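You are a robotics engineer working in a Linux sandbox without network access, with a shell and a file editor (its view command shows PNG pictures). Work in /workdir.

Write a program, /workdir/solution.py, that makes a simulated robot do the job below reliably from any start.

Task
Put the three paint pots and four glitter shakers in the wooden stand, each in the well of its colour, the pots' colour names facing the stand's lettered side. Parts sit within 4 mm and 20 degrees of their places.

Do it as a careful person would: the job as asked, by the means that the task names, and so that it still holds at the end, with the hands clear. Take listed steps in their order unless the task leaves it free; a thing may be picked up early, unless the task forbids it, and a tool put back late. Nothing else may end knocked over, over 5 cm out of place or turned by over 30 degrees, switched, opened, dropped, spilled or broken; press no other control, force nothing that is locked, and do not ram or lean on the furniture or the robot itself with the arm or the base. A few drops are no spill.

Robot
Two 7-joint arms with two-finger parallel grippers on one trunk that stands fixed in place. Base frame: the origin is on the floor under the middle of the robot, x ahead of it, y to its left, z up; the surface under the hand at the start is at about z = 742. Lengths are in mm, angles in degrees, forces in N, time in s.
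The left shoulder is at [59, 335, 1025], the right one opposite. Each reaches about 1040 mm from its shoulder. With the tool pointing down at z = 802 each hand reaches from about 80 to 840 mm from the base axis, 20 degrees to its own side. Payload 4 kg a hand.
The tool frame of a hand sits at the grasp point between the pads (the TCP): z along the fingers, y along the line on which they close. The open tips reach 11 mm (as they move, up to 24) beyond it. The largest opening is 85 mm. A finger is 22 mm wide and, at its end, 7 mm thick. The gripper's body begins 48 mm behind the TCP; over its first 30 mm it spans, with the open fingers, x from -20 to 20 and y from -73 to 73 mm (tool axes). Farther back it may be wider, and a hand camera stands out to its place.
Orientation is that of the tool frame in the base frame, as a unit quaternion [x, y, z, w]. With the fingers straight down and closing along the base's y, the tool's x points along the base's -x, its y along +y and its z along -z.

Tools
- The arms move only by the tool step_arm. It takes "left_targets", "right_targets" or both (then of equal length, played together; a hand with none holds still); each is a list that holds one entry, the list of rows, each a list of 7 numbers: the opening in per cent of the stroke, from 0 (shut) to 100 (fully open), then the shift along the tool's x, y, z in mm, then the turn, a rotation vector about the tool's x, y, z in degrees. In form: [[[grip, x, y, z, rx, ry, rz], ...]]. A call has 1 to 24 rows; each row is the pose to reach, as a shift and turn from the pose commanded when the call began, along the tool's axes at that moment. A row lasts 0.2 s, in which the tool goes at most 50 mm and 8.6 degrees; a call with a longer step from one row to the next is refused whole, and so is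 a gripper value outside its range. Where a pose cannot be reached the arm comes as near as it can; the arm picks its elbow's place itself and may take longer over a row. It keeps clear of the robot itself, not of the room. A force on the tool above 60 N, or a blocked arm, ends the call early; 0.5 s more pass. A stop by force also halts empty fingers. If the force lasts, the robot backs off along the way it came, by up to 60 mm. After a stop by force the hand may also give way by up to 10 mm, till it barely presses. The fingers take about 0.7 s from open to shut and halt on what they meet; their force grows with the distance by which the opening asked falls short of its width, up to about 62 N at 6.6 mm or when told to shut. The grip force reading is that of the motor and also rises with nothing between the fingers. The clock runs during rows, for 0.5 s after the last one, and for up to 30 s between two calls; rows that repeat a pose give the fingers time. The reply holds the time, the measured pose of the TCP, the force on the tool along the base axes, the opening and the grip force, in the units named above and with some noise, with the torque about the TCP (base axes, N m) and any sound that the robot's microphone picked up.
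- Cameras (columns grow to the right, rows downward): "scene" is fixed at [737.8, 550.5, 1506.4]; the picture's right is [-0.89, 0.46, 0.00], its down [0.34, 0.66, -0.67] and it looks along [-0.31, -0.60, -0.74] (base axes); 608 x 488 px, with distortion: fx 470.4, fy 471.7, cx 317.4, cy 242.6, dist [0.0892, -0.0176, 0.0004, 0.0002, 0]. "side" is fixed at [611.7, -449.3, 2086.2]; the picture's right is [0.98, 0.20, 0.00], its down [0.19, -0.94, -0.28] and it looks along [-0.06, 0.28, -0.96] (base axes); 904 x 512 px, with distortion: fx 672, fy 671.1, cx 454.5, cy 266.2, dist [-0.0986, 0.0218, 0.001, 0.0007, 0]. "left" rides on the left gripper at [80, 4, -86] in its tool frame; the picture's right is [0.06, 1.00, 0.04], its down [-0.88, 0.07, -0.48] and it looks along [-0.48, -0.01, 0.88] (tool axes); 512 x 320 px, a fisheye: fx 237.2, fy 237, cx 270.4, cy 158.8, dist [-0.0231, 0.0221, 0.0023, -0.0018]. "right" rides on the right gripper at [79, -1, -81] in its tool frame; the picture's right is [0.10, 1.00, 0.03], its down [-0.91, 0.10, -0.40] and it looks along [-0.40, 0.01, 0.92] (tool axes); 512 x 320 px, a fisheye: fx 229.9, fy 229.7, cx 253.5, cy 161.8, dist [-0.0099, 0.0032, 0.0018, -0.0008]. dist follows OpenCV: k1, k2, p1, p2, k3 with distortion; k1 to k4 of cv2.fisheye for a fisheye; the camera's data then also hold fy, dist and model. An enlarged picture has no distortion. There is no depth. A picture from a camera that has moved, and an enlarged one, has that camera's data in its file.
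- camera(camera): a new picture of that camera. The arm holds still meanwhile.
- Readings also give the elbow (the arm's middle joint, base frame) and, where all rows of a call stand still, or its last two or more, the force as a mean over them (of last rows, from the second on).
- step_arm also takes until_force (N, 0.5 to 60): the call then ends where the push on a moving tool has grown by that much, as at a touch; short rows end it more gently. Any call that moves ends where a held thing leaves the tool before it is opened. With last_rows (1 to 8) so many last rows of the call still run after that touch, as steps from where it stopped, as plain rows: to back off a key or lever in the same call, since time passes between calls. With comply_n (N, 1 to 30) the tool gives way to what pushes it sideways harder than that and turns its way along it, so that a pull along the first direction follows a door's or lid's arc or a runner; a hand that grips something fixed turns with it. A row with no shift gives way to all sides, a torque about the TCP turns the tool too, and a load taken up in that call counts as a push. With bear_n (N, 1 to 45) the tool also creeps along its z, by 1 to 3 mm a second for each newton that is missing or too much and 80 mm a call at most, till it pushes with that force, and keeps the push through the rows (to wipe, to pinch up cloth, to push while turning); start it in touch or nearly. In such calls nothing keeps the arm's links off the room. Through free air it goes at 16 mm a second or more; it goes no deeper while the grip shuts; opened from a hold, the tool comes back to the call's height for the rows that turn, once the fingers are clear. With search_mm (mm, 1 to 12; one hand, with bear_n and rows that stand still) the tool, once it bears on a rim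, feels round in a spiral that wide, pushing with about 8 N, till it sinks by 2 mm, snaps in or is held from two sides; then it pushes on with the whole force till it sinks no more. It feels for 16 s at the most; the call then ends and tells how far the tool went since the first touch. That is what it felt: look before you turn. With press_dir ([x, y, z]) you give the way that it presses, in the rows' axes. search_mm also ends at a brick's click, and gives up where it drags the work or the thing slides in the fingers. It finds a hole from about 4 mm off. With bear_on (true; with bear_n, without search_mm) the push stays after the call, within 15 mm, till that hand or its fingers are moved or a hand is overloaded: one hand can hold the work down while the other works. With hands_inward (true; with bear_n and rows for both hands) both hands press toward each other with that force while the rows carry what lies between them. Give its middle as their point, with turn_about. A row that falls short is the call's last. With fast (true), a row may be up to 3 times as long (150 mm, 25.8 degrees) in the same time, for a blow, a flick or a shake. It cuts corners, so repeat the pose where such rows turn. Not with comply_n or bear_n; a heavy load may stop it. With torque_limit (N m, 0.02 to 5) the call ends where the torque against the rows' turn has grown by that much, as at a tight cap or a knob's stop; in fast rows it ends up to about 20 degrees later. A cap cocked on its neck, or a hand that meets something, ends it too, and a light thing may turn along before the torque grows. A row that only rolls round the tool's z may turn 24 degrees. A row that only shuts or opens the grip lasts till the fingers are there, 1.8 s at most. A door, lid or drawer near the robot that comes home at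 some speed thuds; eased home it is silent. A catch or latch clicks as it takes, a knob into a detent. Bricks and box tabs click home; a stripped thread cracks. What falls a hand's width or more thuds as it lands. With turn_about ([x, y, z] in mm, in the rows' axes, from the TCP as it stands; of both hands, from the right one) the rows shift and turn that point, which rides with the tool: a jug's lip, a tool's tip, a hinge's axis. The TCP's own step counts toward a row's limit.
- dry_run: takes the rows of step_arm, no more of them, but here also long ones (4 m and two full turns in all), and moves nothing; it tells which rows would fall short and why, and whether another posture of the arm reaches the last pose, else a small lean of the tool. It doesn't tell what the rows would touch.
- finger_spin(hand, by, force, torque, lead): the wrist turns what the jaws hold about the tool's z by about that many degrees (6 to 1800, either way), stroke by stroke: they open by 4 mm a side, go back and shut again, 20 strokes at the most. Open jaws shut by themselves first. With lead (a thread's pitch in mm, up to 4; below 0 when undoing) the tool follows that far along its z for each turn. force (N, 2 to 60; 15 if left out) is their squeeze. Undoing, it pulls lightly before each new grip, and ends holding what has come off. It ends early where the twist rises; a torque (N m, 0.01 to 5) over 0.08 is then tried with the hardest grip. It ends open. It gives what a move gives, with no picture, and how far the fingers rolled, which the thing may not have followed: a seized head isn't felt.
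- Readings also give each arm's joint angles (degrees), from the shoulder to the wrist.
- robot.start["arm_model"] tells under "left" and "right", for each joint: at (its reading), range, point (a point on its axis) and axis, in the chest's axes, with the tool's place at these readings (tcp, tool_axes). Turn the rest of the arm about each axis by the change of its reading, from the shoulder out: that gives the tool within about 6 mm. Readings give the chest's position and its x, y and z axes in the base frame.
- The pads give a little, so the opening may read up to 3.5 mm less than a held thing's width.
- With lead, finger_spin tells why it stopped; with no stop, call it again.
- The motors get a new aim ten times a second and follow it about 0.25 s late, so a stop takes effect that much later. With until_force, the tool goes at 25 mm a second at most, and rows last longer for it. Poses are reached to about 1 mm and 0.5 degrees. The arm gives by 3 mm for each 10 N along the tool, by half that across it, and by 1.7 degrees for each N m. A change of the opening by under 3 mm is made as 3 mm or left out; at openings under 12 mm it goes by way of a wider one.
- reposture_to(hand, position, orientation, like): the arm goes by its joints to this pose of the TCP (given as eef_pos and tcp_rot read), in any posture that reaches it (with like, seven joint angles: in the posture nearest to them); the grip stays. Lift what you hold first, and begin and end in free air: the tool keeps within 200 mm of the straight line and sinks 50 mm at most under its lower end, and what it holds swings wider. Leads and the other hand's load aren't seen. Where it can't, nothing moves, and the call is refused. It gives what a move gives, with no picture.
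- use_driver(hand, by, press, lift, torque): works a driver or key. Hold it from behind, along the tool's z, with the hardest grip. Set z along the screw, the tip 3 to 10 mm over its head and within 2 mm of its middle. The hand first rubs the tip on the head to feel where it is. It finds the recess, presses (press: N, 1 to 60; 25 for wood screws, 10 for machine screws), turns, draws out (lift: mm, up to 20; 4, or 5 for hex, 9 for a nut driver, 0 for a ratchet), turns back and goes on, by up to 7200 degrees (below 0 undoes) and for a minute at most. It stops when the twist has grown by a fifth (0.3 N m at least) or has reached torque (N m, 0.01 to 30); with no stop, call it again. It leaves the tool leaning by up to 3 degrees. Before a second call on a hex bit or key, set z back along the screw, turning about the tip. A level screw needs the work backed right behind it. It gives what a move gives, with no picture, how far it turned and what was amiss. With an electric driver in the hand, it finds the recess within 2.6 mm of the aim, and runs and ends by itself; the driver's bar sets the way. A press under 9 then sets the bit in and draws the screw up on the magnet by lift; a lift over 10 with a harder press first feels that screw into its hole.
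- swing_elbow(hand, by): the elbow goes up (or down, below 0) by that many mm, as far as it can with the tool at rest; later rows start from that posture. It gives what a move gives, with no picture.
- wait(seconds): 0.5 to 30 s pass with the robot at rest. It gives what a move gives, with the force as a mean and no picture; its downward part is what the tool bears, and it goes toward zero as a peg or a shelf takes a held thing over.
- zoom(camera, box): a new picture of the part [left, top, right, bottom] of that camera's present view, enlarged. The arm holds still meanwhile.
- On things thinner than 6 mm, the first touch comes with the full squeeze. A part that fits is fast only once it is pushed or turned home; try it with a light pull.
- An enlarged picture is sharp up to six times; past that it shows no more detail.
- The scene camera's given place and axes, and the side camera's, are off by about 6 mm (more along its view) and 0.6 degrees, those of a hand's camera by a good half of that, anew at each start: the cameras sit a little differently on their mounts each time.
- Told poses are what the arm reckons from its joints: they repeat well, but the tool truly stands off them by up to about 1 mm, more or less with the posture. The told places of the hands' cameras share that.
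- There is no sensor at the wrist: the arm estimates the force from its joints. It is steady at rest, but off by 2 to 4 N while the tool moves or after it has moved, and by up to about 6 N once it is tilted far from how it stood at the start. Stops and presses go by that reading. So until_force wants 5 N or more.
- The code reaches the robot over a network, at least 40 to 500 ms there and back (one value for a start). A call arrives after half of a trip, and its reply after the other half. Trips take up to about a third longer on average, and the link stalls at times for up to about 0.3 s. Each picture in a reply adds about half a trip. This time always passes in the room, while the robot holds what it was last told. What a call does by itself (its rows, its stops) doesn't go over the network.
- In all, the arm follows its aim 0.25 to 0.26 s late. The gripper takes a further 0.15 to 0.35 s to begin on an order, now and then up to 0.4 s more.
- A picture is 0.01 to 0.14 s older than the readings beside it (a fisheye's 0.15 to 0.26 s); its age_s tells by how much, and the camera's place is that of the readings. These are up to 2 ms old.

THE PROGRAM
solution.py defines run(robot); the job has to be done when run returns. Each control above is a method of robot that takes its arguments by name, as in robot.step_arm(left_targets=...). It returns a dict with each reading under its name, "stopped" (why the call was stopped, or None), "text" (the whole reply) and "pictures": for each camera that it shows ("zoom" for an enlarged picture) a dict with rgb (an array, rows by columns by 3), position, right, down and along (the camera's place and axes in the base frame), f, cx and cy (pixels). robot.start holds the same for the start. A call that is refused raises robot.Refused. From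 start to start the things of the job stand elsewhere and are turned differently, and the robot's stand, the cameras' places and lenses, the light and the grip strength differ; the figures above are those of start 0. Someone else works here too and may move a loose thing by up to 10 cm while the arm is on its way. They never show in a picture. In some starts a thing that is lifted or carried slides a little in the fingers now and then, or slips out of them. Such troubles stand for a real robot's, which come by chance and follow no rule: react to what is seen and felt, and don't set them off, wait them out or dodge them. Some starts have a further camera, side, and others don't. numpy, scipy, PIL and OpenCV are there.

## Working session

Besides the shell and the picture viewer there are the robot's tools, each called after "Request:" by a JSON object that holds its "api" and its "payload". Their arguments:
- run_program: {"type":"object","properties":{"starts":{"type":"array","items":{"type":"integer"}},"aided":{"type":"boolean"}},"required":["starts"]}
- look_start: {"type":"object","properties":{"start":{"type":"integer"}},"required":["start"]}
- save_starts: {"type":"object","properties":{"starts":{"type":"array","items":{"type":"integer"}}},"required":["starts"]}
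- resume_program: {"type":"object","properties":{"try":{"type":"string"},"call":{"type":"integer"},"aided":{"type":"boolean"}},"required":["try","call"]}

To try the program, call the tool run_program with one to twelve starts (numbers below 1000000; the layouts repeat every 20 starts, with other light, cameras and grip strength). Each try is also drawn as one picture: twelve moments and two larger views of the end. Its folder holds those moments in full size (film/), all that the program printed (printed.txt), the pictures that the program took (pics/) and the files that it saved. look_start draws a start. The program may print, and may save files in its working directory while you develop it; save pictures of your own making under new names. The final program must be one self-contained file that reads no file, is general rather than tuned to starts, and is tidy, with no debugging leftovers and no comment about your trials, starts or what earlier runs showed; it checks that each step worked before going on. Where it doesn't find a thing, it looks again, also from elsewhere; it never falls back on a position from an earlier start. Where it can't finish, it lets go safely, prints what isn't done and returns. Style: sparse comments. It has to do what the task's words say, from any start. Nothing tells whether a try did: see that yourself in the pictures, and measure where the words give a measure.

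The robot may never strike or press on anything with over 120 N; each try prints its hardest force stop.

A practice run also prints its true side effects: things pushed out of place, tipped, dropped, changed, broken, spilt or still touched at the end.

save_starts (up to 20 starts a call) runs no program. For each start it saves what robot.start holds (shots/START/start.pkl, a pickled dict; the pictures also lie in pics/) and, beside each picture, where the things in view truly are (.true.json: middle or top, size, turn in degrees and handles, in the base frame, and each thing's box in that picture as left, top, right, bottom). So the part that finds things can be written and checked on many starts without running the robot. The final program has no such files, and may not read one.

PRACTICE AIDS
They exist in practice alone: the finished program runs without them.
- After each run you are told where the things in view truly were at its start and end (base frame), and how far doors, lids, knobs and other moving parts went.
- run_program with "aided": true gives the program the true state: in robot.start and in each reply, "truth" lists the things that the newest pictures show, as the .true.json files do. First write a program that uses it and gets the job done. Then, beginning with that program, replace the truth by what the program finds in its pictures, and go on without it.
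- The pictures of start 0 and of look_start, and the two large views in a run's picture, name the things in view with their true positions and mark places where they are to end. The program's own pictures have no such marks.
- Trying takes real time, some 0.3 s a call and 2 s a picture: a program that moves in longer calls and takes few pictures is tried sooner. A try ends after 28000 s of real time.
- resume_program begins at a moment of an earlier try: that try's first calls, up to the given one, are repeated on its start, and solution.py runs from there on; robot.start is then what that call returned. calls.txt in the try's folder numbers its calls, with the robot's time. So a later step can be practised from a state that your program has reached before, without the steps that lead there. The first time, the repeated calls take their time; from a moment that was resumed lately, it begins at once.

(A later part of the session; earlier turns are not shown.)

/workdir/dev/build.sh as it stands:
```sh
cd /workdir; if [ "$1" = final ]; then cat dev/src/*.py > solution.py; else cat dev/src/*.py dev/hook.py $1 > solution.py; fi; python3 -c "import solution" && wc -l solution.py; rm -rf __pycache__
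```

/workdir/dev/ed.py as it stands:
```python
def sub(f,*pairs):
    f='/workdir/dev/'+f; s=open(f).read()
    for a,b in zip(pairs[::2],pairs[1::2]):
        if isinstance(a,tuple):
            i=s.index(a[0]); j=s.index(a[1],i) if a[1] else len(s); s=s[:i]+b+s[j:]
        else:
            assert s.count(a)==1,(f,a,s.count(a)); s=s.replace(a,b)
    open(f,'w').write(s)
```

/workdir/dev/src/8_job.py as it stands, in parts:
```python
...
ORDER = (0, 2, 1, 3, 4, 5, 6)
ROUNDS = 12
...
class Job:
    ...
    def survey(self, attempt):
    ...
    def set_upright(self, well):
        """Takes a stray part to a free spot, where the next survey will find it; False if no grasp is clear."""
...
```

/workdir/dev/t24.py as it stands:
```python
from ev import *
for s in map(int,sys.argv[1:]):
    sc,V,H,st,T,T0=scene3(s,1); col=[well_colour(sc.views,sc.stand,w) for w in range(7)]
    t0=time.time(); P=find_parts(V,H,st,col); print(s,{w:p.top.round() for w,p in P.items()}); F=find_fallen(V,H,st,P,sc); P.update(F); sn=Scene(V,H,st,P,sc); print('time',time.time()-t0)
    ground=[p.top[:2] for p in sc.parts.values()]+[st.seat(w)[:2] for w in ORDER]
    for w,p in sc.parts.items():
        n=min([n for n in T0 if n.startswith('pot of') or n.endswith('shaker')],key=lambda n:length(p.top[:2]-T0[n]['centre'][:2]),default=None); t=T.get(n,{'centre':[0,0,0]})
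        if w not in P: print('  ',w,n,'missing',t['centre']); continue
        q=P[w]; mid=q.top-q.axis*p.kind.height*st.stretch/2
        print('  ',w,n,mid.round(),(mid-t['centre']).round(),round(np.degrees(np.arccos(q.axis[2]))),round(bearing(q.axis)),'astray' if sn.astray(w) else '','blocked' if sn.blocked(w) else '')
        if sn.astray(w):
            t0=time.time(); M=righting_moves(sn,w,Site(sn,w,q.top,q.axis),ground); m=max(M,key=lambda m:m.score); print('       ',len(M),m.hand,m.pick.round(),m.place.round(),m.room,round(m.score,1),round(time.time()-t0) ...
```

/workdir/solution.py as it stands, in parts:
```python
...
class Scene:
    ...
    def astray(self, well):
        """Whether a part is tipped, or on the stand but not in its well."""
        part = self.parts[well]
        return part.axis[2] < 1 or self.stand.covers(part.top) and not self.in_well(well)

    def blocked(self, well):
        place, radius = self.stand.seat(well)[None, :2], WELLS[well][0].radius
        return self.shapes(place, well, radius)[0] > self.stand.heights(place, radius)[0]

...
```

```bash
cd /workdir; cat dev/src/8*.py
```

```text
# ---------------------------------------------------------------- the job

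# camera x, y, yaw and pitch for the left hand; the right hand mirrors each row of three in reverse
SURVEY = [(390, 90, 70, 0), (385, 260, 50, -14), (390, 430, 75, -8), (565, 440, 250, 0), (565, 270, 280, 12),
          (565, 100, 230, -15), (735, 100, 165, -20), (745, 270, 180, -12), (735, 440, 200, -20)]
SURVEY_HEIGHT = 1140
# the middle pot leaves the least room for the fingers, and shakers would stand in the way of all pots
ORDER = (0, 2, 1, 3, 4, 5, 6)
ROUNDS = 12
TURN_TOLERANCE = 11


class Job:
    def __init__(self, robot):
        self.arms, self.failures = Arms(robot), (Trouble, robot.Refused)
        self.scene = self.colours = self.working = self.hold = None
        self.ground, self.mishaps, self.attempted = [], [], []

    # ---- looking

    def stereo_pairs(self, shift):
        pairs = []
        for i, left in enumerate(np.array(SURVEY, float)):
            stations = {'left': left, 'right': np.array([1., -1, -1, 1]) * SURVEY[i // 3 * 3 + 2 - i % 3]}
            pair = {hand: [] for hand in HANDS}
            for side in (-14, 14):
                offset = shift + [side, side * (-1) ** i, SURVEY_HEIGHT]
                eyes = {hand: np.r_[stations[hand][:2], 0] + offset for hand in HANDS}
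                self.arms.move({hand: camera_pose(eyes[hand], *stations[hand][2:]) for hand in HANDS})
                for hand in HANDS:
                    below = eyes[hand] + heading(stations[hand][2]) * 20 - UP * 360
                    pair[hand].append(self.arms.look(hand, below, .88))
            pairs += pair.values()
        return pairs

    def survey(self, attempt):
        self.withdraw()
        arms, pairs = self.arms, self.stereo_pairs(heading(140. * attempt) * 18 * (attempt > 0))
        views = [view for pair in pairs for view in pair]
        arms.mounts = arms.mounts or calibrate(views)
        for view in views:
            view.correct(arms.mounts[view.hand])
        self.withdraw()
        heights = height_map(pairs)
        stand = find_stand(views, heights, self.scene)
        self.colours = self.colours or [well_colour(views, stand, well) for well in range(len(WELLS))]
        parts = find_parts(views, heights, stand, self.colours)
        if self.scene:
            parts.update(find_fallen(views, heights, stand, parts, self.scene))
        self.scene = Scene(views, heights, stand, parts, self.scene)
        self.ground = self.ground or [part.top[:2] for part in parts.values()] + [stand.seat(w)[:2] for w in ORDER]

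    def spot(self, view, kind, top, spans):
        """Where a part's top is in a close picture; None if it is not within the spans."""
        view = copy(view)
        view.free = np.ones_like(view.free)
        top, score = fit_top([view], kind, self.scene.stand.scale, top, spans)
        return top if score > .42 else None

    def look_down(self):
        place, axes = self.arms.pose(self.working)[:3], self.arms.axes(self.working)
        return self.arms.look(self.working, place + 45 * axes[:, 2], .9)

    def label_viewpoint(self, well, weight, heights):
        """The hand and pose that would show most of what is still unseen of a label."""
        pot, stand, best = self.scene.parts[well], self.scene.stand, (.03, None, None)
        yaws = stand.yaw + np.arange(45, 136, 15.) if self.scene.in_well(well) else np.arange(0, 360, 15.)
        for yaw, (distance, pitch) in itertools.product(yaws, ((215, 0), (215, 15), (150, -12))):
            eye = np.r_[pot.top[:2], self.travel_height() + 80 - 1.3 * pitch] - heading(yaw) * distance
            pose = camera_pose(eye, yaw, pitch)
            hands = [h for h in HANDS if reach_margin(h, pose) > 20]
            if hands and all(length(pose[:3] - bad[:3]) > 60 for _, bad in self.mishaps):
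                hand = self.working if self.working in hands else max(hands, key=lambda h: reach_margin(h, pose))
                gain = (np.minimum(label_detail(stand, pot, eye, heights) * 2e6, 1) * (1 - weight)).mean()
                gain *= 1.5 if hand == self.working else 1
                best = max(best, (gain, hand, pose), key=lambda option: option[0])
        return best[1:]

    def find_front(self, well, views):
        """Looks at a pot from more sides until its label is read; False if it stays in doubt."""
        pot, stand, heights = self.scene.parts[well], self.scene.stand, self.scene.heights()
        looks, enough, views = (2, .5, []) if self.scene.in_well(well) else (4, 1.2, views)
        front, lead, weight = read_label(views, stand, pot, heights)
        for _ in range(looks):
            hand, pose = self.label_viewpoint(well, weight, heights) if lead < enough else (None, None)
            if not hand:
                break
            self.travel(hand, pose, 85)
            views = views + [self.arms.look(hand, pot.top - 25 * UP, .2)]
            front, lead, weight = read_label(views, stand, pot, heights)
        pot.front = front
        return lead > enough / 4

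    def follow_stand(self, view, well, top):
        """Finds the stand again beside the part in work, whose top is given; returns the well's seat."""
        scene, old = self.scene, self.scene.stand
        seated = [w for w in scene.seated() if w != well]
        view = without_parts(view, old, {well: top, **{w: old.seat(w) for w in seated}})
        new, score = fit_stand([view], old, (4, 1.5), (0, 1, 2, 4), stiffness=.006)
        if score < STAND_FITS or length(new.seat(well) - old.seat(well)) > 10:
            raise Trouble('the stand is not where it was')
        scene.stand = replace(old, **{k: .75 * getattr(new, k) + .25 * getattr(old, k) for k in ('x', 'y', 'yaw')})
        for w in seated:
            scene.parts[w].top = scene.stand.seat(w)
        return scene.stand.seat(well)

    # ---- moving

    def travel_height(self):
        return self.scene.table + 205

    def withdraw(self):
        for hand in sorted(HANDS, key=lambda h: h != self.working):
            self.arms.park(hand)
            self.arms.opening[hand] = 85
        self.working = None

    def travel(self, hand, pose, opening):
        if self.working not in (None, hand) or self.arms.elbow_drifted(hand):
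            self.arms.park(self.working or hand)
        self.working, self.attempted = hand, [(hand, pose)]
        self.arms.rise(hand, self.travel_height())
        self.arms.opening[hand] = opening
        self.arms.travel(hand, pose)

    def carry_height(self, well, start, goal, hang):
        """Lowest tool height at which the part, even after a slide, and the hand pass over everything."""
        heights = self.scene.heights(without=well)
        track = np.ones(GRID, np.uint8)
        track[cells(route(self.working, start, self.arms.unwound(self.working, goal), np.linspace(0, 1, 100)))] = 0
        distance = cv2.distanceTransform(track, cv2.DIST_L2, 5) * CELL
        below = max(heights[distance < WELLS[well][0].radius + 25].max(), self.scene.table + 60)
        return max(below + hang + 35, heights[distance < 125].max() + 20)

    def take(self, well, move):
        """Grips a part where it stands; returns where its top is from the tool."""
        arms, hand, part = self.arms, move.hand, self.scene.parts[well]
        self.travel(hand, at_height(move.pick, self.travel_height()), move.opening)
        self.attempted = [(hand, move.pick), (hand, move.place)]
        for gap, half in ((55, .3), (0, .5)):
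            top = self.spot(arms.look(hand, part.top, half), part.kind, part.top, 7 * LEVEL)
            if top is None or length(top - part.top) > 7:
                raise Trouble(f'the {part.kind.name} is not where it was')
            if arms.lower(hand, raised(move.pick + np.r_[top - part.top, 0, 0], gap)):
                raise Trouble('the hand met something on its way down')
        part.top = top
        hold = (top - arms.pose(hand)[:3]) @ arms.axes(hand) * [1, 0, 1]
        self.close_on(part.kind)
        return hold

    def close_on(self, kind):
        self.arms.grip(self.working, 0)
        if not self.holds(kind):
            self.let_go(kind)
            raise Trouble(f'the fingers did not close on the {kind.name}')

    def let_go(self, kind):
        self.arms.grip(self.working, self.scene.width(kind) + SLACK)

    def holds(self, kind):
        return abs(self.arms.width(self.working) - self.scene.width(kind)) < 5.5

    def held_top(self):
        return self.arms.pose(self.working)[:3] + self.arms.axes(self.working) @ self.hold

    def check_hold(self, kind):
        """Looks whether the part is still held, and how far it has slid down; returns the picture."""
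        if not self.holds(kind):
            raise Trouble(f'the {kind.name} slipped out')
        view, axes = self.look_down(), self.arms.axes(self.working)
        top = self.spot(view, kind, self.held_top() - 10 * UP, [16 * UP, 2.5 * axes[:, 1]])
        if top is not None:
            self.hold = self.hold + (top - self.held_top()) @ axes
        return view

    def carry(self, well, pose, goal):
        """Takes the held part over the goal and lowers it until it touches."""
        arms, hand, kind, stand = self.arms, self.working, WELLS[well][0], self.scene.stand
        to_seat = length(goal - stand.seat(well)) < 8
        hang = kind.height * stand.stretch - (arms.axes(hand) @ self.hold)[2]
        height = self.carry_height(well, arms.pose(hand), pose, hang)
        arms.rise(hand, height, step=20)
        self.check_hold(kind)
        arms.move({hand: at_height(pose, height)}, step=30)
        for gap, step in ((TIERS[kind][2] - kind.floor + 16, 10), (-25, 3)):
            view = self.check_hold(kind)
            if to_seat:
                goal = self.follow_stand(view, well, self.held_top())
            if arms.lower(hand, np.r_[goal + gap * UP - tool_axes(*pose[3:]) @ self.hold, pose[3:]], step):
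                return goal
        raise Trouble(f'the {kind.name} found nothing to stand on')

    def push_home(self, kind, goal):
        """Makes sure that the part is all the way down and not caught on its well's rim."""
        for remedy in ({}, {'search_mm': 4}, None):
            self.check_hold(kind)
            high = self.held_top()[2] - goal[2]
            if high < kind.floor / 3 + 4:
                return
            if remedy is None or high > TIERS[kind][2] - kind.floor + 8:
                break
            self.arms.press(self.working, **remedy)
        raise Trouble(f'the {kind.name} did not go down')

    def set_back(self, well, move):
        """Returns a part that is still held to where it came from, or else sets it down on the spot."""
        arms, part = self.arms, self.scene.parts[well]
        try:
            if self.holds(part.kind):
                self.carry(well, move.pick, part.top)
        except self.failures:
            if self.holds(part.kind):
                arms.lower(move.hand, at_height(arms.pose(move.hand), self.scene.table))

    def transfer(self, well, move):
        arms, hand, part = self.arms, move.hand, self.scene.parts[well]
        to_seat = length(move.goal - self.scene.stand.seat(well)) < 8
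        self.hold = self.take(well, move)
        try:
            goal = self.carry(well, move.place, move.goal)
            self.push_home(part.kind, goal)
        except self.failures:
            self.set_back(well, move)
            raise
        finally:
            self.let_go(part.kind)
        arms.rise(hand, arms.pose(hand)[2] + 60, step=15)
        view = self.look_down()
        top = self.spot(view, part.kind, goal, 9 * LEVEL)
        if top is None or to_seat and length(top - self.follow_stand(view, well, top)) > 3.4:
            raise Trouble(f'the {part.kind.name} does not stand where it was put')
        part.top = top

    def set_upright(self, well):
        """Takes a stray part to a free spot, where the next survey will find it; False if no grasp is clear."""
        arms, scene, part = self.arms, self.scene, self.scene.parts[well]
        start = Site(scene, well, part.top, part.axis).avoid(self.mishaps)
        move = max(righting_moves(scene, well, start, self.ground), key=lambda m: m.score, default=None)
        if not move or not np.isfinite(move.score):
            return False
        hand, height = move.hand, self.travel_height() + 40
        self.travel(hand, at_height(move.pick, height), move.opening)
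        self.attempted = [(hand, move.pick)]
        middle = part.top - part.axis * scene.stand.size(part.kind)[2] / 2
        seen, score = fit_pose([arms.look(hand, middle, .4)], part, scene.stand, middle, part.axis)
        if score < POSE_FITS or length(seen.top - part.top) > 9:
            raise Trouble(f'the {part.kind.name} is not where it was')
        arms.lower(hand, move.pick + np.r_[(seen.top - part.top)[:2], 0, 0, 0])
        if arms.pose(hand)[2] > move.pick[2] + 5:
            raise Trouble('the hand met something on its way down')
        self.close_on(part.kind)
        try:
            arms.rise(hand, height, step=20)
            arms.travel(hand, at_height(move.place, height), step=30)
        finally:
            if self.holds(part.kind):
                arms.lower(hand, at_height(arms.pose(hand), scene.table), step=4)
            self.let_go(part.kind)
        arms.rise(hand, arms.pose(hand)[2] + 60, step=15)
        return True

    # ---- the order of work

    def is_done(self, well):
        scene = self.scene
        return scene.in_well(well) and (WELLS[well][0] is SHAKER or scene.parts[well].front is not None
                                        and abs(scene.turn_needed(well)) < TURN_TOLERANCE)

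    def put_away(self, well):
        scene, part = self.scene, self.scene.parts[well]
        views = views_of(scene.views, part.top, 16)
        for leg in range(5):
            sure = part.kind is SHAKER or self.find_front(well, views)
            if self.is_done(well) or leg == 4:
                return
            start, seat = (Site(scene, well, top).avoid(self.mishaps) for top in (part.top, scene.stand.seat(well)))
            turn = scene.turn_needed(well) if part.kind is POT else None
            moves = [direct_move(start, seat, turn)] if sure or leg % 2 else []
            if not moves or moves[0].score <= (-np.inf if leg else -20):
                moves += relay_moves(scene, well, start, seat, turn, self.ground)
            move = max(moves, key=lambda m: m.score, default=None)
            if not move or not np.isfinite(move.score):
                return
            self.transfer(well, move)
            views = []
            if part.kind is POT:
                part.front = part.front + move.place[3] - move.pick[3] if sure else None

    def check_stand(self):
        """A last look at all the parts in their wells."""
        scene, middle = self.scene, self.scene.stand.world([0, 0, 80])
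        yaws = scene.stand.yaw + np.array([60, 90, 120, 240, 270, 300])
        poses = [np.r_[middle[:2], scene.table + 255, yaw, 0] for yaw in yaws]
        hand, pose = max(itertools.product(HANDS, poses),
                         key=lambda option: min(reach_margin(*option), 60) + 20 * (option[0] == self.working))
        self.travel(hand, pose, 85)
        view = self.arms.look(hand, middle, .55)
        for well in scene.seated():
            top = self.spot(view, WELLS[well][0], scene.stand.seat(well), 6 * LEVEL)
            if top is None or length(top - scene.stand.seat(well)) > 4:
                raise Trouble(f'a {scene.parts.pop(well).kind.name} is no longer in its place')

    def undone(self):
        return [well for well in ORDER if not (self.scene and self.is_done(well))]

    def run(self):
        for attempt in range(ROUNDS):
            try:
                self.survey(attempt)
                for well in ORDER:
                    if well in self.scene.parts and not (self.scene.astray(well) or self.scene.blocked(well)):
                        self.put_away(well)
                if not self.undone():
                    self.check_stand()
                    break
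                for well in self.scene.parts:
                    if self.scene.astray(well) and self.set_upright(well):
                        break
            except self.failures as reason:
                print(f'Looking again: {reason}')
                self.mishaps, self.attempted = self.mishaps + self.attempted, []
        with suppress(*self.failures):
            self.withdraw()
        for well in self.undone():
            kind = WELLS[well][0]
            print(f'Not done: the {kind.name} for well {wells_for(kind).index(well) + 1} from the left of its row.')


def run(robot):
    Job(robot).run()
```

```bash
cd /workdir; sh dev/build.sh dev/drop2.py; cat dev/drop2.py; cd dev; sed -i 's/m\.room/m.opening/' t24.py; timeout 400 python3 t24.py 311 2>&1 | tail -20
```

```text
1460 solution.py


# ======== drop test
_rng = np.random.default_rng(); _DROP = [None]; _WHICH = {int(_rng.choice([0, 1, 1, 2])), int(_rng.integers(3, 7))}
def _step(s, **k):
    for h in HANDS:
        rows = k.get(h + '_targets', [[]])[0]
        if _DROP[0] is not None and len(rows) > 3 and rows[0][0] == 0:
            for r in rows[_DROP[0]:]: r[0] = 100
            _DROP[0] = None if _DROP[0] < len(rows) else _DROP[0] - len(rows)
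    return s.r.step_arm(**k)
_Robot.step_arm = _step
def _arm(s, well, m):
    if well in _WHICH: _WHICH.remove(well); _DROP[0] = int(_rng.integers(7, 15)); _log('EVENT drop', well, _DROP[0])
_wrap(Job, 'transfer', None, _arm)
311 {0: array([497.,  35., 751.]), 1: array([484., -34., 751.]), 2: array([ 473., -105.,  751.]), 4: array([549., -17., 792.]), 5: array([539., -70., 792.])}
time 33.86960315704346
   0 pot of red paint [497.  35. 726.] [-1. -1.  2.] 0 0  
   1 pot of white paint [484. -34. 726.] [-1. -0.  2.] 0 0  
   2 pot of purple paint [ 473. -105.  726.] [-1. -1.  2.] 0 0  
   3 pink glitter shaker [384.  -8. 708.] [-0. -2. -0.] 90 131 astray 
        6 right [377.  -0. 722. 309.  25.] [432. 233. 737. 288. -65.] 46.32579083821565 -35.3 4
   4 gold glitter shaker [549. -17. 755.] [-0. -0.  1.] 0 0  
   5 teal glitter shaker [539. -70. 755.] [-1. -1.  1.] 0 0  
   6 black glitter shaker [ 512. -143.  755.] [-1. -1.  0.] 96 -113 astray 
        54 right [ 502. -165.  758.   66.   51.] [393.  92. 754. 306. -45.] 37.02269072911531 -57.8 17
```

Request:
{"api": "run_program", "payload": {"starts": [367,363,372], "aided": true}}

```text
start 367: the program ran to its end; ended at 781 s after 403 calls; force stops 0; side effects: none; picture: runs/017_start367/film.png
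truly, at the start (base frame, mm): paint stand middle [661.0, 73.0, 767.0], turned -78.0 degrees; pot of red paint middle [646.0, 392.0, 767.0], turned -71.0 degrees; pot of white paint middle [503.0, -32.0, 767.0], turned 16.0 degrees; pot of purple paint middle [762.0, 382.0, 767.0], turned -145.0 degrees; gold glitter shaker middle [655.0, -309.0, 780.0], turned 130.0 degrees; pink glitter shaker middle [556.0, -225.0, 780.0], turned -69.0 degrees; teal glitter shaker middle [602.0, 507.0, 780.0], turned 169.0 degrees; black glitter shaker middle [535.0, 53.0, 780.0], turned -145.0 degrees; mixing beaker middle [477.0, 334.0, 794.0], turned 168.0 degrees; pot lid middle [503.0, -32.0, 788.0], turned 16.0 degrees; wooden stirring stick middle [635.0, 280.0, 815.0], turned 60.0 degrees; bottle cap middle [744.0, -214.0, 861.0], turned -119.0 degrees; bottle cap middle [747.0, -129.0, 861.0], turned -127.0 degrees; brush jar middle [649.0, 284.0, 799.0], turned 52.0 degrees; bottle of yellow paint middle [744.0, -214.0, 805.0], turned -119.0 degrees; bottle of orange paint middle [747.0, -129.0, 805.0], turned -127.0 degrees
truly, at the end (base frame, mm): paint stand middle [661.0, 73.0, 767.0], turned -78.0 degrees; pot of red paint middle [616.0, 143.0, 774.0], turned -80.0 degrees; pot of white paint middle [633.0, 67.0, 774.0], turned -77.0 degrees; pot of purple paint middle [650.0, -10.0, 774.0], turned -76.0 degrees; gold glitter shaker middle [679.0, 167.0, 804.0], turned 133.0 degrees; pink glitter shaker middle [692.0, 110.0, 804.0], turned -90.0 degrees; teal glitter shaker middle [704.0, 53.0, 804.0], turned 166.0 degrees; black glitter shaker middle [716.0, -6.0, 804.0], turned -145.0 degrees; mixing beaker middle [477.0, 334.0, 794.0], turned 168.0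 degrees; wooden stirring stick middle [635.0, 280.0, 815.0], turned 60.0 degrees; brush jar middle [649.0, 284.0, 799.0], turned 52.0 degrees; used-up paint tub middle [748.0, -517.0, 759.0], turned 26.0 degrees; turntable plate middle [774.0, -391.0, 793.0], turned to -0.0 degrees (shut 0.0, open 360.0); sponge middle [772.0, 577.0, 760.0]; bottle cap middle [744.0, -214.0, 861.0], turned -119.0 degrees; painting turntable middle [774.0, -391.0, 764.0], turned 53.0 degrees
truly, parts that move: turntable plate turns from 0 (shut) to 360 (open) degrees: -0 at the start, -0 to -0 on the way, -0 at the end
Looking again: the pot slipped out
Looking again: the shaker slipped out

start 363: the program ran to its end; ended at 1634 s after 943 calls; force stops 0; side effects: pot white/cap was dropped, not set down; picture: runs/017_start363/film.png
truly, at the start (base frame, mm): paint stand middle [564.0, -121.0, 769.0], turned -87.0 degrees; pot of red paint middle [354.0, -307.0, 769.0], turned -107.0 degrees; pot of white paint middle [371.0, -437.0, 769.0], turned -167.0 degrees; pot of purple paint middle [619.0, 363.0, 769.0], turned 11.0 degrees; gold glitter shaker middle [494.0, -307.0, 783.0], turned -42.0 degrees; teal glitter shaker middle [548.0, -489.0, 783.0], turned 53.0 degrees; pink glitter shaker middle [571.0, 218.0, 783.0], turned 53.0 degrees; black glitter shaker middle [718.0, 235.0, 783.0], turned -167.0 degrees; bottle cap middle [538.0, -410.0, 861.0], turned -38.0 degrees; bottle cap middle [622.0, -353.0, 861.0], turned -69.0 degrees; bottle cap middle [650.0, -282.0, 861.0], turned -142.0 degrees; bottle of yellow paint middle [538.0, -410.0, 805.0], turned -38.0 degrees; bottle cap middle [697.0, -383.0, 861.0], turned -70.0 degrees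; wooden stirring stick middle [548.0, 94.0, 819.0], turned 22.0 degrees; bottle of orange paint middle [622.0, -353.0, 805.0], turned -69.0 degrees; bottle of green paint middle [650.0, -282.0, 805.0], turned -142.0 degrees
truly, at the end (base frame, mm): paint stand middle [564.0, -121.0, 769.0], turned -87.0 degrees; pot of red paint middle [532.0, -46.0, 777.0], turned -87.0 degrees; pot of white paint middle [360.0, -341.0, 769.0], turned 123.0 degrees; pot of purple paint middle [541.0, -198.0, 777.0], turned -88.0 degrees; gold glitter shaker middle [541.0, -114.0, 778.0], turned -65.0 degrees; teal glitter shaker middle [598.0, -91.0, 809.0], turned 56.0 degrees; pink glitter shaker middle [601.0, -147.0, 809.0], turned 101.0 degrees; black glitter shaker middle [605.0, -202.0, 809.0], turned -173.0 degrees; bottle cap middle [538.0, -410.0, 861.0], turned -38.0 degrees; bottle of yellow paint middle [538.0, -410.0, 805.0], turned -38.0 degrees; bottle cap middle [622.0, -353.0, 861.0], turned -69.0 degrees; turntable plate middle [600.0, -613.0, 793.0], turned to -0.0 degrees (shut 0.0, open 360.0); bottle cap middle [697.0, -383.0, 861.0], turned -70.0 degrees; pot lid middle [360.0, -341.0, 792.0], turned 123.0 degrees; bottle of orange paint middle [622.0, -353.0, 805.0], turned -69.0 degrees; bottle cap middle [650.0, -282.0, 861.0], turned -142.0 degrees
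truly, parts that move: turntable plate turns from 0 (shut) to 360 (open) degrees: -0 at the start, -0 to -0 on the way, -0 at the end
Looking again: the pot slipped out
Looking again: the shaker slipped out
Not done: the pot for well 1 from the left of its row.
Not done: the pot for well 2 from the left of its row.
Not done: the shaker for well 1 from the left of its row.

start 372: the program ran to its end; ended at 915 s after 497 calls; force stops 0; side effects: none; picture: runs/017_start372/film.png
truly, at the start (base frame, mm): paint stand middle [609.0, -122.0, 719.0], turned -86.0 degrees; pot of red paint middle [436.0, -384.0, 719.0], turned -170.0 degrees; pot of white paint middle [467.0, -117.0, 719.0], turned -6.0 degrees; pot of purple paint middle [691.0, 156.0, 719.0], turned 117.0 degrees; pink glitter shaker middle [611.0, 250.0, 732.0], turned 52.0 degrees; gold glitter shaker middle [439.0, -60.0, 732.0], turned -95.0 degrees; teal glitter shaker middle [464.0, -203.0, 732.0], turned -32.0 degrees; black glitter shaker middle [576.0, 151.0, 732.0], turned -147.0 degrees; bottle cap middle [588.0, -345.0, 805.0], turned -84.0 degrees; bottle cap middle [657.0, -272.0, 805.0], turned -99.0 degrees; bottle cap middle [575.0, -416.0, 805.0], turned -73.0 degrees; bottle cap middle [692.0, -365.0, 805.0], turned -120.0 degrees; bottle of orange paint middle [588.0, -345.0, 753.0], turned -84.0 degrees; wooden stirring stick middle [615.0, 89.0, 759.0], turned 25.0 degrees; bottle of green paint middle [657.0, -272.0, 753.0], turned -99.0 degrees; bottle of yellow paint middle [575.0, -416.0, 753.0], turned -73.0 degrees
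truly, at the end (base frame, mm): paint stand middle [609.0, -122.0, 719.0], turned -86.0 degrees; pot of red paint middle [579.0, -53.0, 727.0], turned -83.0 degrees; pot of white paint middle [583.0, -123.0, 727.0], turned -91.0 degrees; pot of purple paint middle [587.0, -192.0, 727.0], turned -88.0 degrees; pink glitter shaker middle [637.0, -43.0, 756.0], turned 52.0 degrees; gold glitter shaker middle [639.0, -94.0, 756.0], turned -95.0 degrees; teal glitter shaker middle [643.0, -145.0, 756.0], turned -28.0 degrees; black glitter shaker middle [646.0, -198.0, 756.0], turned -165.0 degrees; bottle cap middle [575.0, -416.0, 805.0], turned -73.0 degrees; bottle cap middle [588.0, -345.0, 805.0], turned -84.0 degrees; mixing beaker middle [411.0, -543.0, 742.0], turned -154.0 degrees; bottle of yellow paint middle [575.0, -416.0, 753.0], turned -73.0 degrees; bottle cap middle [692.0, -365.0, 805.0], turned -120.0 degrees; bottle of orange paint middle [588.0, -345.0, 753.0], turned -84.0 degrees; bottle cap middle [657.0, -272.0, 805.0], turned -99.0 degrees; turntable plate middle [681.0, -573.0, 740.0], turned to 0.0 degrees (shut 0.0, open 360.0)
truly, parts that move: turntable plate turns from 0 (shut) to 360 (open) degrees: 0 at the start, 0 to 0 on the way, 0 at the end
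Looking again: the pot slipped out
Looking again: a move was stopped: stopped in row 6 (left hand): the held thing left the tool; the commanded pose is now the measured one
Looking again: the shaker slipped out
```

```bash
cd /workdir; grep -E "EVENT|END" runs/017_start363/log.txt | head -40; ls runs/017_start363/film | tail -4
```

```text
EVENT drop 1 12
EVENT print Looking again: the pot slipped out
EVENT FALLEN 1 [ 370.3 -360.   773.2] 90.00 -144.03 {'name': 'pot of white paint', 'centre': [392.0, -343.0, 774.0], 'size': [60.0, 60.0, 50.0], 'yaw': -56.0, 'tilt': 90, 'foot_top_z': [740.0, 808.0]}
EVENT drop 3 14
EVENT print Looking again: the shaker slipped out
EVENT FALLEN 1 [ 370.2 -359.9  773.2] 90.00 -143.83 {'name': 'pot of white paint', 'centre': [392.0, -343.0, 774.0], 'size': [60.0, 60.0, 50.0], 'yaw': -56.0, 'tilt': 90, 'foot_top_z': [740.0, 808.0]}
EVENT FALLEN 3 [556.4 -78.9 790.2] 69.96 67.03 {'name': 'gold glitter shaker', 'centre': [541.0, -114.0, 778.0], 'size': [32.0, 32.0, 78.0], 'yaw': -65.0, 'tilt': 73, 'foot_top_z': [747.0, 809.0]}
EVENT RIGHT 1 right [ 389.5 -345.8  776.1  216.     5. ] [ 404.  -181.4  776.1   90.     5. ] 76.00 -55.08
EVENT POSE 158 [ 0.3 -0.4  0. ] 0.98 [ 391.8 -344.5  773.2] [392.0, -343.0, 774.0]
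EVENT FALLEN 1 [ 404.9 -154.8  773.2] 90.00 90.87 {'name': 'pot of white paint', 'centre': [404.0, -186.0, 774.0], 'size': [60.0, 60.0, 50.0], 'yaw': 179.0, 'tilt': 90, 'foot_top_z': [739.0, 809.0]}
EVENT FALLEN 3 [556.2 -79.2 788.7] 72.50 67.08 {'name': 'gold glitter shaker', 'centre': [541.0, -114.0, 778.0], 'size': [32.0, 32.0, 78.0], 'yaw': -65.0, 'tilt': 73, 'foot_top_z': [747.0, 809.0]}
EVENT RIGHT 1 right [ 405.1 -176.3  775.3   93.   -45. ] [ 360.6 -342.   774.1  108.    45. ] 76.00 -30.75
EVENT POSE 196 [ 4.3 -3.2  0. ] 0.90 [ 406.4 -184.4  773.2] [404.0, -186.0, 774.0]
EVENT FALLEN 3 [556.7 -79.6 788.6] 73.42 65.17 {'name': 'gold glitter shaker', 'centre': [541.0, -114.0, 778.0], 'size': [32.0, 32.0, 78.0], 'yaw': -65.0, 'tilt': 73, 'foot_top_z': [747.0, 809.0]}
EVENT RIGHT 3 left [ 540.2 -109.8  771.5    0.   160.3] [ 408.4 -184.   779.4    0.  -145. ] 38.00 -inf
EVENT moved round paintbrush [810.0, -141.0, 757.0] [816.0, -143.0, 754.0]
EVENT moved round paintbrush [816.0, -143.0, 754.0] [810.0, -141.0, 757.0]
EVENT moved round paintbrush [810.0, -141.0, 757.0] [816.0, -143.0, 754.0]
EVENT FALLEN 3 [556.6 -79.2 789.7] 70.92 66.52 {'name': 'gold glitter shaker', 'centre': [541.0, -114.0, 778.0], 'size': [32.0, 32.0, 78.0], 'yaw': -65.0, 'tilt': 73, 'foot_top_z': [747.0, 809.0]}
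EVENT RIGHT 3 left [ 541.6 -109.3  770.9    0.   166. ] [ 408.4 -184.   779.4    0.  -145. ] 38.00 -inf
EVENT moved round paintbrush [816.0, -143.0, 754.0] [810.0, -141.0, 757.0]
EVENT FALLEN 3 [557.5 -79.4 788.8] 71.22 64.14 {'name': 'gold glitter shaker', 'centre': [541.0, -114.0, 778.0], 'size': [32.0, 32.0, 78.0], 'yaw': -65.0, 'tilt': 73, 'foot_top_z': [747.0, 809.0]}
EVENT RIGHT 3 left [ 540.9 -109.   770.3    0.   162.9] [ 428.4 -132.   779.4    0.  -145. ] 38.00 -inf
EVENT FALLEN 3 [556.1 -78.9 789.1] 72.42 67.13 {'name': 'gold glitter shaker', 'centre': [541.0, -114.0, 778.0], 'size': [32.0, 32.0, 78.0], 'yaw': -65.0, 'tilt': 73, 'foot_top_z': [747.0, 809.0]}
EVENT RIGHT 3 left [ 541.2 -109.4  771.3    0.   164.2] [ 408.4 -184.   779.4    0.  -145. ] 38.00 -inf
EVENT FALLEN 3 [556.9 -79.7 788.6] 73.51 64.52 {'name': 'gold glitter shaker', 'centre': [541.0, -114.0, 778.0], 'size': [32.0, 32.0, 78.0], 'yaw': -65.0, 'tilt': 73, 'foot_top_z': [747.0, 809.0]}
EVENT RIGHT 3 left [ 539.9 -109.8  771.6    0.   159.5] [ 408.4 -184.   779.4    0.  -145. ] 38.00 -inf
EVENT FALLEN 3 [555.5 -79.3 792.8] 70.10 67.82 {'name': 'gold glitter shaker', 'centre': [541.0, -114.0, 778.0], 'size': [32.0, 32.0, 78.0], 'yaw': -65.0, 'tilt': 73, 'foot_top_z': [747.0, 809.0]}
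EVENT RIGHT 3 left [ 541.7 -109.5  773.4    0.   168.8] [ 408.4 -184.   779.4    0.  -145. ] 38.00 -inf
EVENT moved round paintbrush [810.0, -141.0, 757.0] [816.0, -143.0, 754.0]
EVENT moved round paintbrush [816.0, -143.0, 754.0] [810.0, -141.0, 757.0]
EVENT FALLEN 3 [556.  -79.4 789.1] 74.12 68.04 {'name': 'gold glitter shaker', 'centre': [541.0, -114.0, 778.0], 'size': [32.0, 32.0, 78.0], 'yaw': -65.0, 'tilt': 73, 'foot_top_z': [747.0, 809.0]}
EVENT RIGHT 3 left [ 541.2 -110.4  772.3    0.   162.3] [ 408.4 -184.   779.4    0.  -145. ] 38.00 -inf
EVENT FALLEN 3 [556.7 -79.9 786.6] 75.37 64.93 {'name': 'gold glitter shaker', 'centre': [541.0, -114.0, 778.0], 'size': [32.0, 32.0, 78.0], 'yaw': -65.0, 'tilt': 73, 'foot_top_z': [747.0, 809.0]}
EVENT RIGHT 3 left [ 539.4 -110.3  770.8    0.   156.6] [ 408.4 -184.   779.4    0.  -145. ] 38.00 -inf
EVENT print Not done: the pot for well 1 from the left of its row.
EVENT print Not done: the pot for well 2 from the left of its row.
EVENT print Not done: the shaker for well 1 from the left of its row.
END 1633.60 2072.17 [(0, 'pot of red paint'), (1, 'pot of white paint'), (2, 'pot of purple paint'), (3, 'gold glitter shaker'), (4, 'teal glitter shaker'), (5, 'pink glitter shaker'), (6, 'black glitter shaker')]
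08_1033s.png
09_1218s.png
10_1428s.png
11_1634s.png
```

View /workdir/runs/017_start363/film.png

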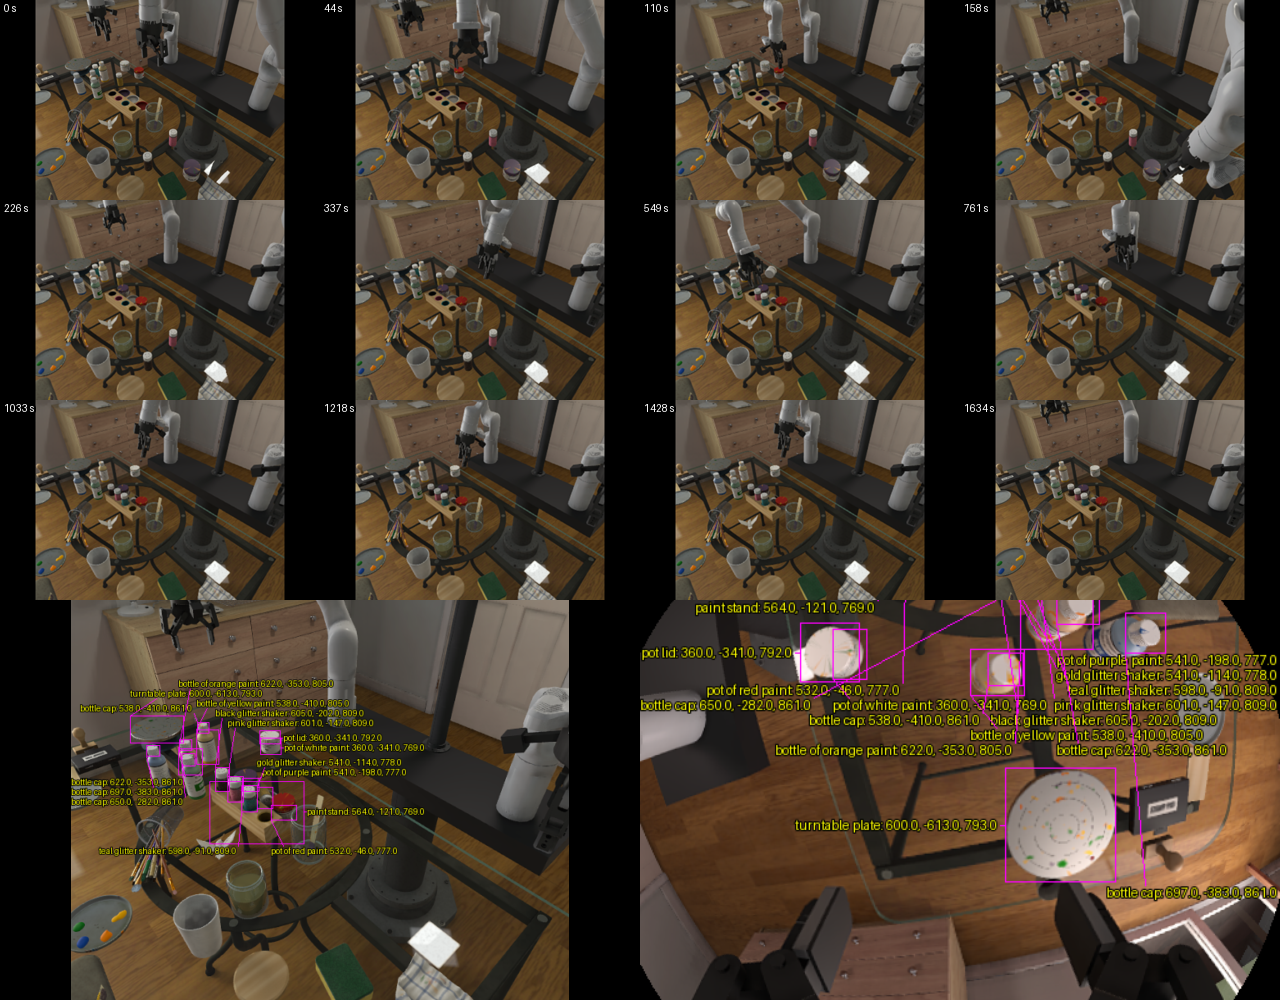

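```bash
cd /workdir/dev; python3 - <<'E'
from ed import sub
sub('src/8_job.py',
"""                self.survey(attempt)
                for well in ORDER:
""",
"""                self.survey(attempt)
                strays = [well for well in self.scene.parts if self.scene.astray(well)]
                if attempt < ROUNDS - 2 and any(self.set_upright(well) for well in strays):
                    continue
                for well in ORDER:
""",
"""                    break
                for well in self.scene.parts:
                    if self.scene.astray(well) and self.set_upright(well):
                        break
""",
"""                    break
""",
"""not (self.scene.astray(well) or self.scene.blocked(well)):""",
"""well not in strays and not self.scene.blocked(well):""")
E
cd ..; sh dev/build.sh final; tail -32 solution.py; cat dev/src/5*.py
```

```text
1374 solution.py
            top = self.spot(view, WELLS[well][0], scene.stand.seat(well), 6 * LEVEL)
            if top is None or length(top - scene.stand.seat(well)) > 4:
                raise Trouble(f'a {scene.parts.pop(well).kind.name} is no longer in its place')

    def undone(self):
        return [well for well in ORDER if not (self.scene and self.is_done(well))]

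    def run(self):
        for attempt in range(ROUNDS):
            try:
                self.survey(attempt)
                strays = [well for well in self.scene.parts if self.scene.astray(well)]
                if attempt < ROUNDS - 2 and any(self.set_upright(well) for well in strays):
                    continue
                for well in ORDER:
                    if well in self.scene.parts and well not in strays and not self.scene.blocked(well):
                        self.put_away(well)
                if not self.undone():
                    self.check_stand()
                    break
            except self.failures as reason:
                print(f'Looking again: {reason}')
                self.mishaps, self.attempted = self.mishaps + self.attempted, []
        with suppress(*self.failures):
            self.withdraw()
        for well in self.undone():
            kind = WELLS[well][0]
            print(f'Not done: the {kind.name} for well {wells_for(kind).index(well) + 1} from the left of its row.')


def run(robot):
    Job(robot).run()
# ---------------------------------------------------------------- the pots' labels

LABEL_ANGLES, LABEL_ROWS = np.arange(0, 360, 2.), np.arange(6.5, 30)
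# from and to angle (0 is the colour name), from and to height, darkness
LABEL_PRINT = [(-11, 11, 14, 19, .24), (-28, 28, 23, 26, .16), (-14, 14, 27, 31, .13), (-13, 13, 6, 10, .1),
               (96, 154, 9, 19, .19), (-166, -80, 8, 29, .04)]
LABEL_BAND = (-62, 62, 11, 21, .38)


def label_pattern(colour):
    pattern = np.zeros((len(LABEL_ROWS), len(LABEL_ANGLES)))
    band_shows = colour.min() < 165
    for a0, a1, z0, z1, ink in [LABEL_BAND] * int(band_shows) + LABEL_PRINT:
        pattern[np.ix_((LABEL_ROWS >= z0) & (LABEL_ROWS <= z1), (LABEL_ANGLES - a0) % 360 <= a1 - a0)] = ink
    return pattern


def soften(strip):
    return ndimage.gaussian_filter(strip, (2.5, 1.5), mode=('nearest', 'wrap'))


def label_detail(stand, pot, eye, heights):
    """How well each spot of the label shows from this place."""
    points = side_points(POT, stand, pot.top, LABEL_ANGLES, LABEL_ROWS) + heading(LABEL_ANGLES) * 3
    ray = unit(eye - points)
    path = points[..., None, :] + ray[..., None, :] * np.arange(0, 220, 5)[:, None]
    clear = (heights[cells(path)] < path[..., 2]).all(-1)
    return clear * (((ray * heading(LABEL_ANGLES)).sum(-1) - .2).clip(0) / length(eye - points)) ** 2


def read_label(views, stand, pot, heights):
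    """The colour name's bearing (an expected one is favoured), its lead over others, and how well each spot showed."""
    ink, weight = 0., np.full((len(LABEL_ROWS), len(LABEL_ANGLES)), 1e-12)
    # a well's shadow deepens downward; a closing follows it, so that it is not taken for print
    erase_print = cv2.MORPH_CLOSE if stand.covers(pot.top) else cv2.MORPH_DILATE
    for view in views:
        top, score = fit_top([view], POT, stand.scale, pot.top, 3 * LEVEL)
        if score < .3:
            continue
        colours, seen = view.sample(side_points(POT, stand, top, LABEL_ANGLES, LABEL_ROWS))
        paper = cv2.morphologyEx(cv2.blur(colours, (3, 3)), erase_print, np.ones((17, 1)))
        w = seen * label_detail(stand, pot, view.position, heights) * min(view.f, 900) ** 2
        ink, weight = ink + w * (.98 - (colours / (paper + 1)).min(-1)).clip(0, .38), weight + w
    ink, weight = ink / weight, np.minimum(weight / .15, 1)
    pattern = label_pattern(pot.colour)
    misfit = 1 + np.array([(soften(weight * (ink - np.roll(pattern, shift, 1))) ** 2 / soften(weight)).sum()
                           for shift in range(len(LABEL_ANGLES))])
    if pot.front is not None:
        misfit *= 1 + .8 * np.minimum(abs(wrap(LABEL_ANGLES - pot.front)) / 45, 1) ** 3
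    front = LABEL_ANGLES[misfit.argmin()]
    return front, misfit[abs(wrap(LABEL_ANGLES - front)) > 14].min() / misfit.min() - 1, weight


# ---------------------------------------------------------------- the scene and its free space

class Scene:
    """The stand and the parts as exact shapes, everything else as measured heights."""

    def __init__(self, views, heights, stand, parts, last=None):
        self.views, self.stand, self.parts = views, stand, parts
        self.table = stand.z(0)
        known = np.maximum(self.shapes(PLACES, margin=10), self.table)
        others = np.where(heights < known + 12, 0, heights + 4).astype(np.float32)
        cross = cv2.getStructuringElement(cv2.MORPH_CROSS, (3, 3))
        others = cv2.dilate(cv2.erode(others, np.ones((3, 3))), cross)
        # stereo smears a shape into its surroundings: a real thing reaches beyond that fringe
        blobs, fringe = ndimage.label(others)[0], self.shapes(PLACES, margin=28)
        self.others = others * np.isin(blobs, blobs[others > (fringe > 0) * (np.maximum(fringe, stand.top) + 16)])
        # how the parts and their surroundings looked at first, to find a part again after a fall
        self.known = {**parts, **last.known} if last else dict(parts)
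        self.clutter = last.clutter if last else np.maximum(ndimage.maximum_filter(self.others, 5), self.table + 6)

    def shapes(self, places, without=None, margin=0):
        return shape_heights(self.stand, [p for well, p in self.parts.items() if well != without], places, margin)

    def heights(self, places=PLACES, without=None):
        return np.maximum(self.others[cells(places)], self.shapes(places, without))

    def width(self, kind):
        return 2 * kind.radius * self.stand.scale

    def in_well(self, well):
        return well in self.parts and length((self.parts[well].top - self.stand.seat(well)) / [3.5, 3.5, 6]) < 1

    def seated(self):
        return [well for well in self.parts if self.in_well(well)]

    def astray(self, well):
        """Whether a part is tipped, or on the stand but not in its well."""
        part = self.parts[well]
        return part.axis[2] < 1 or self.stand.covers(part.top) and not self.in_well(well)

    def blocked(self, well):
        place, radius = self.stand.seat(well)[None, :2], WELLS[well][0].radius
        return self.shapes(place, well, radius)[0] > self.stand.heights(place, radius)[0]

    def turn_needed(self, well):
        return wrap(self.stand.yaw - 90 - self.parts[well].front)
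```

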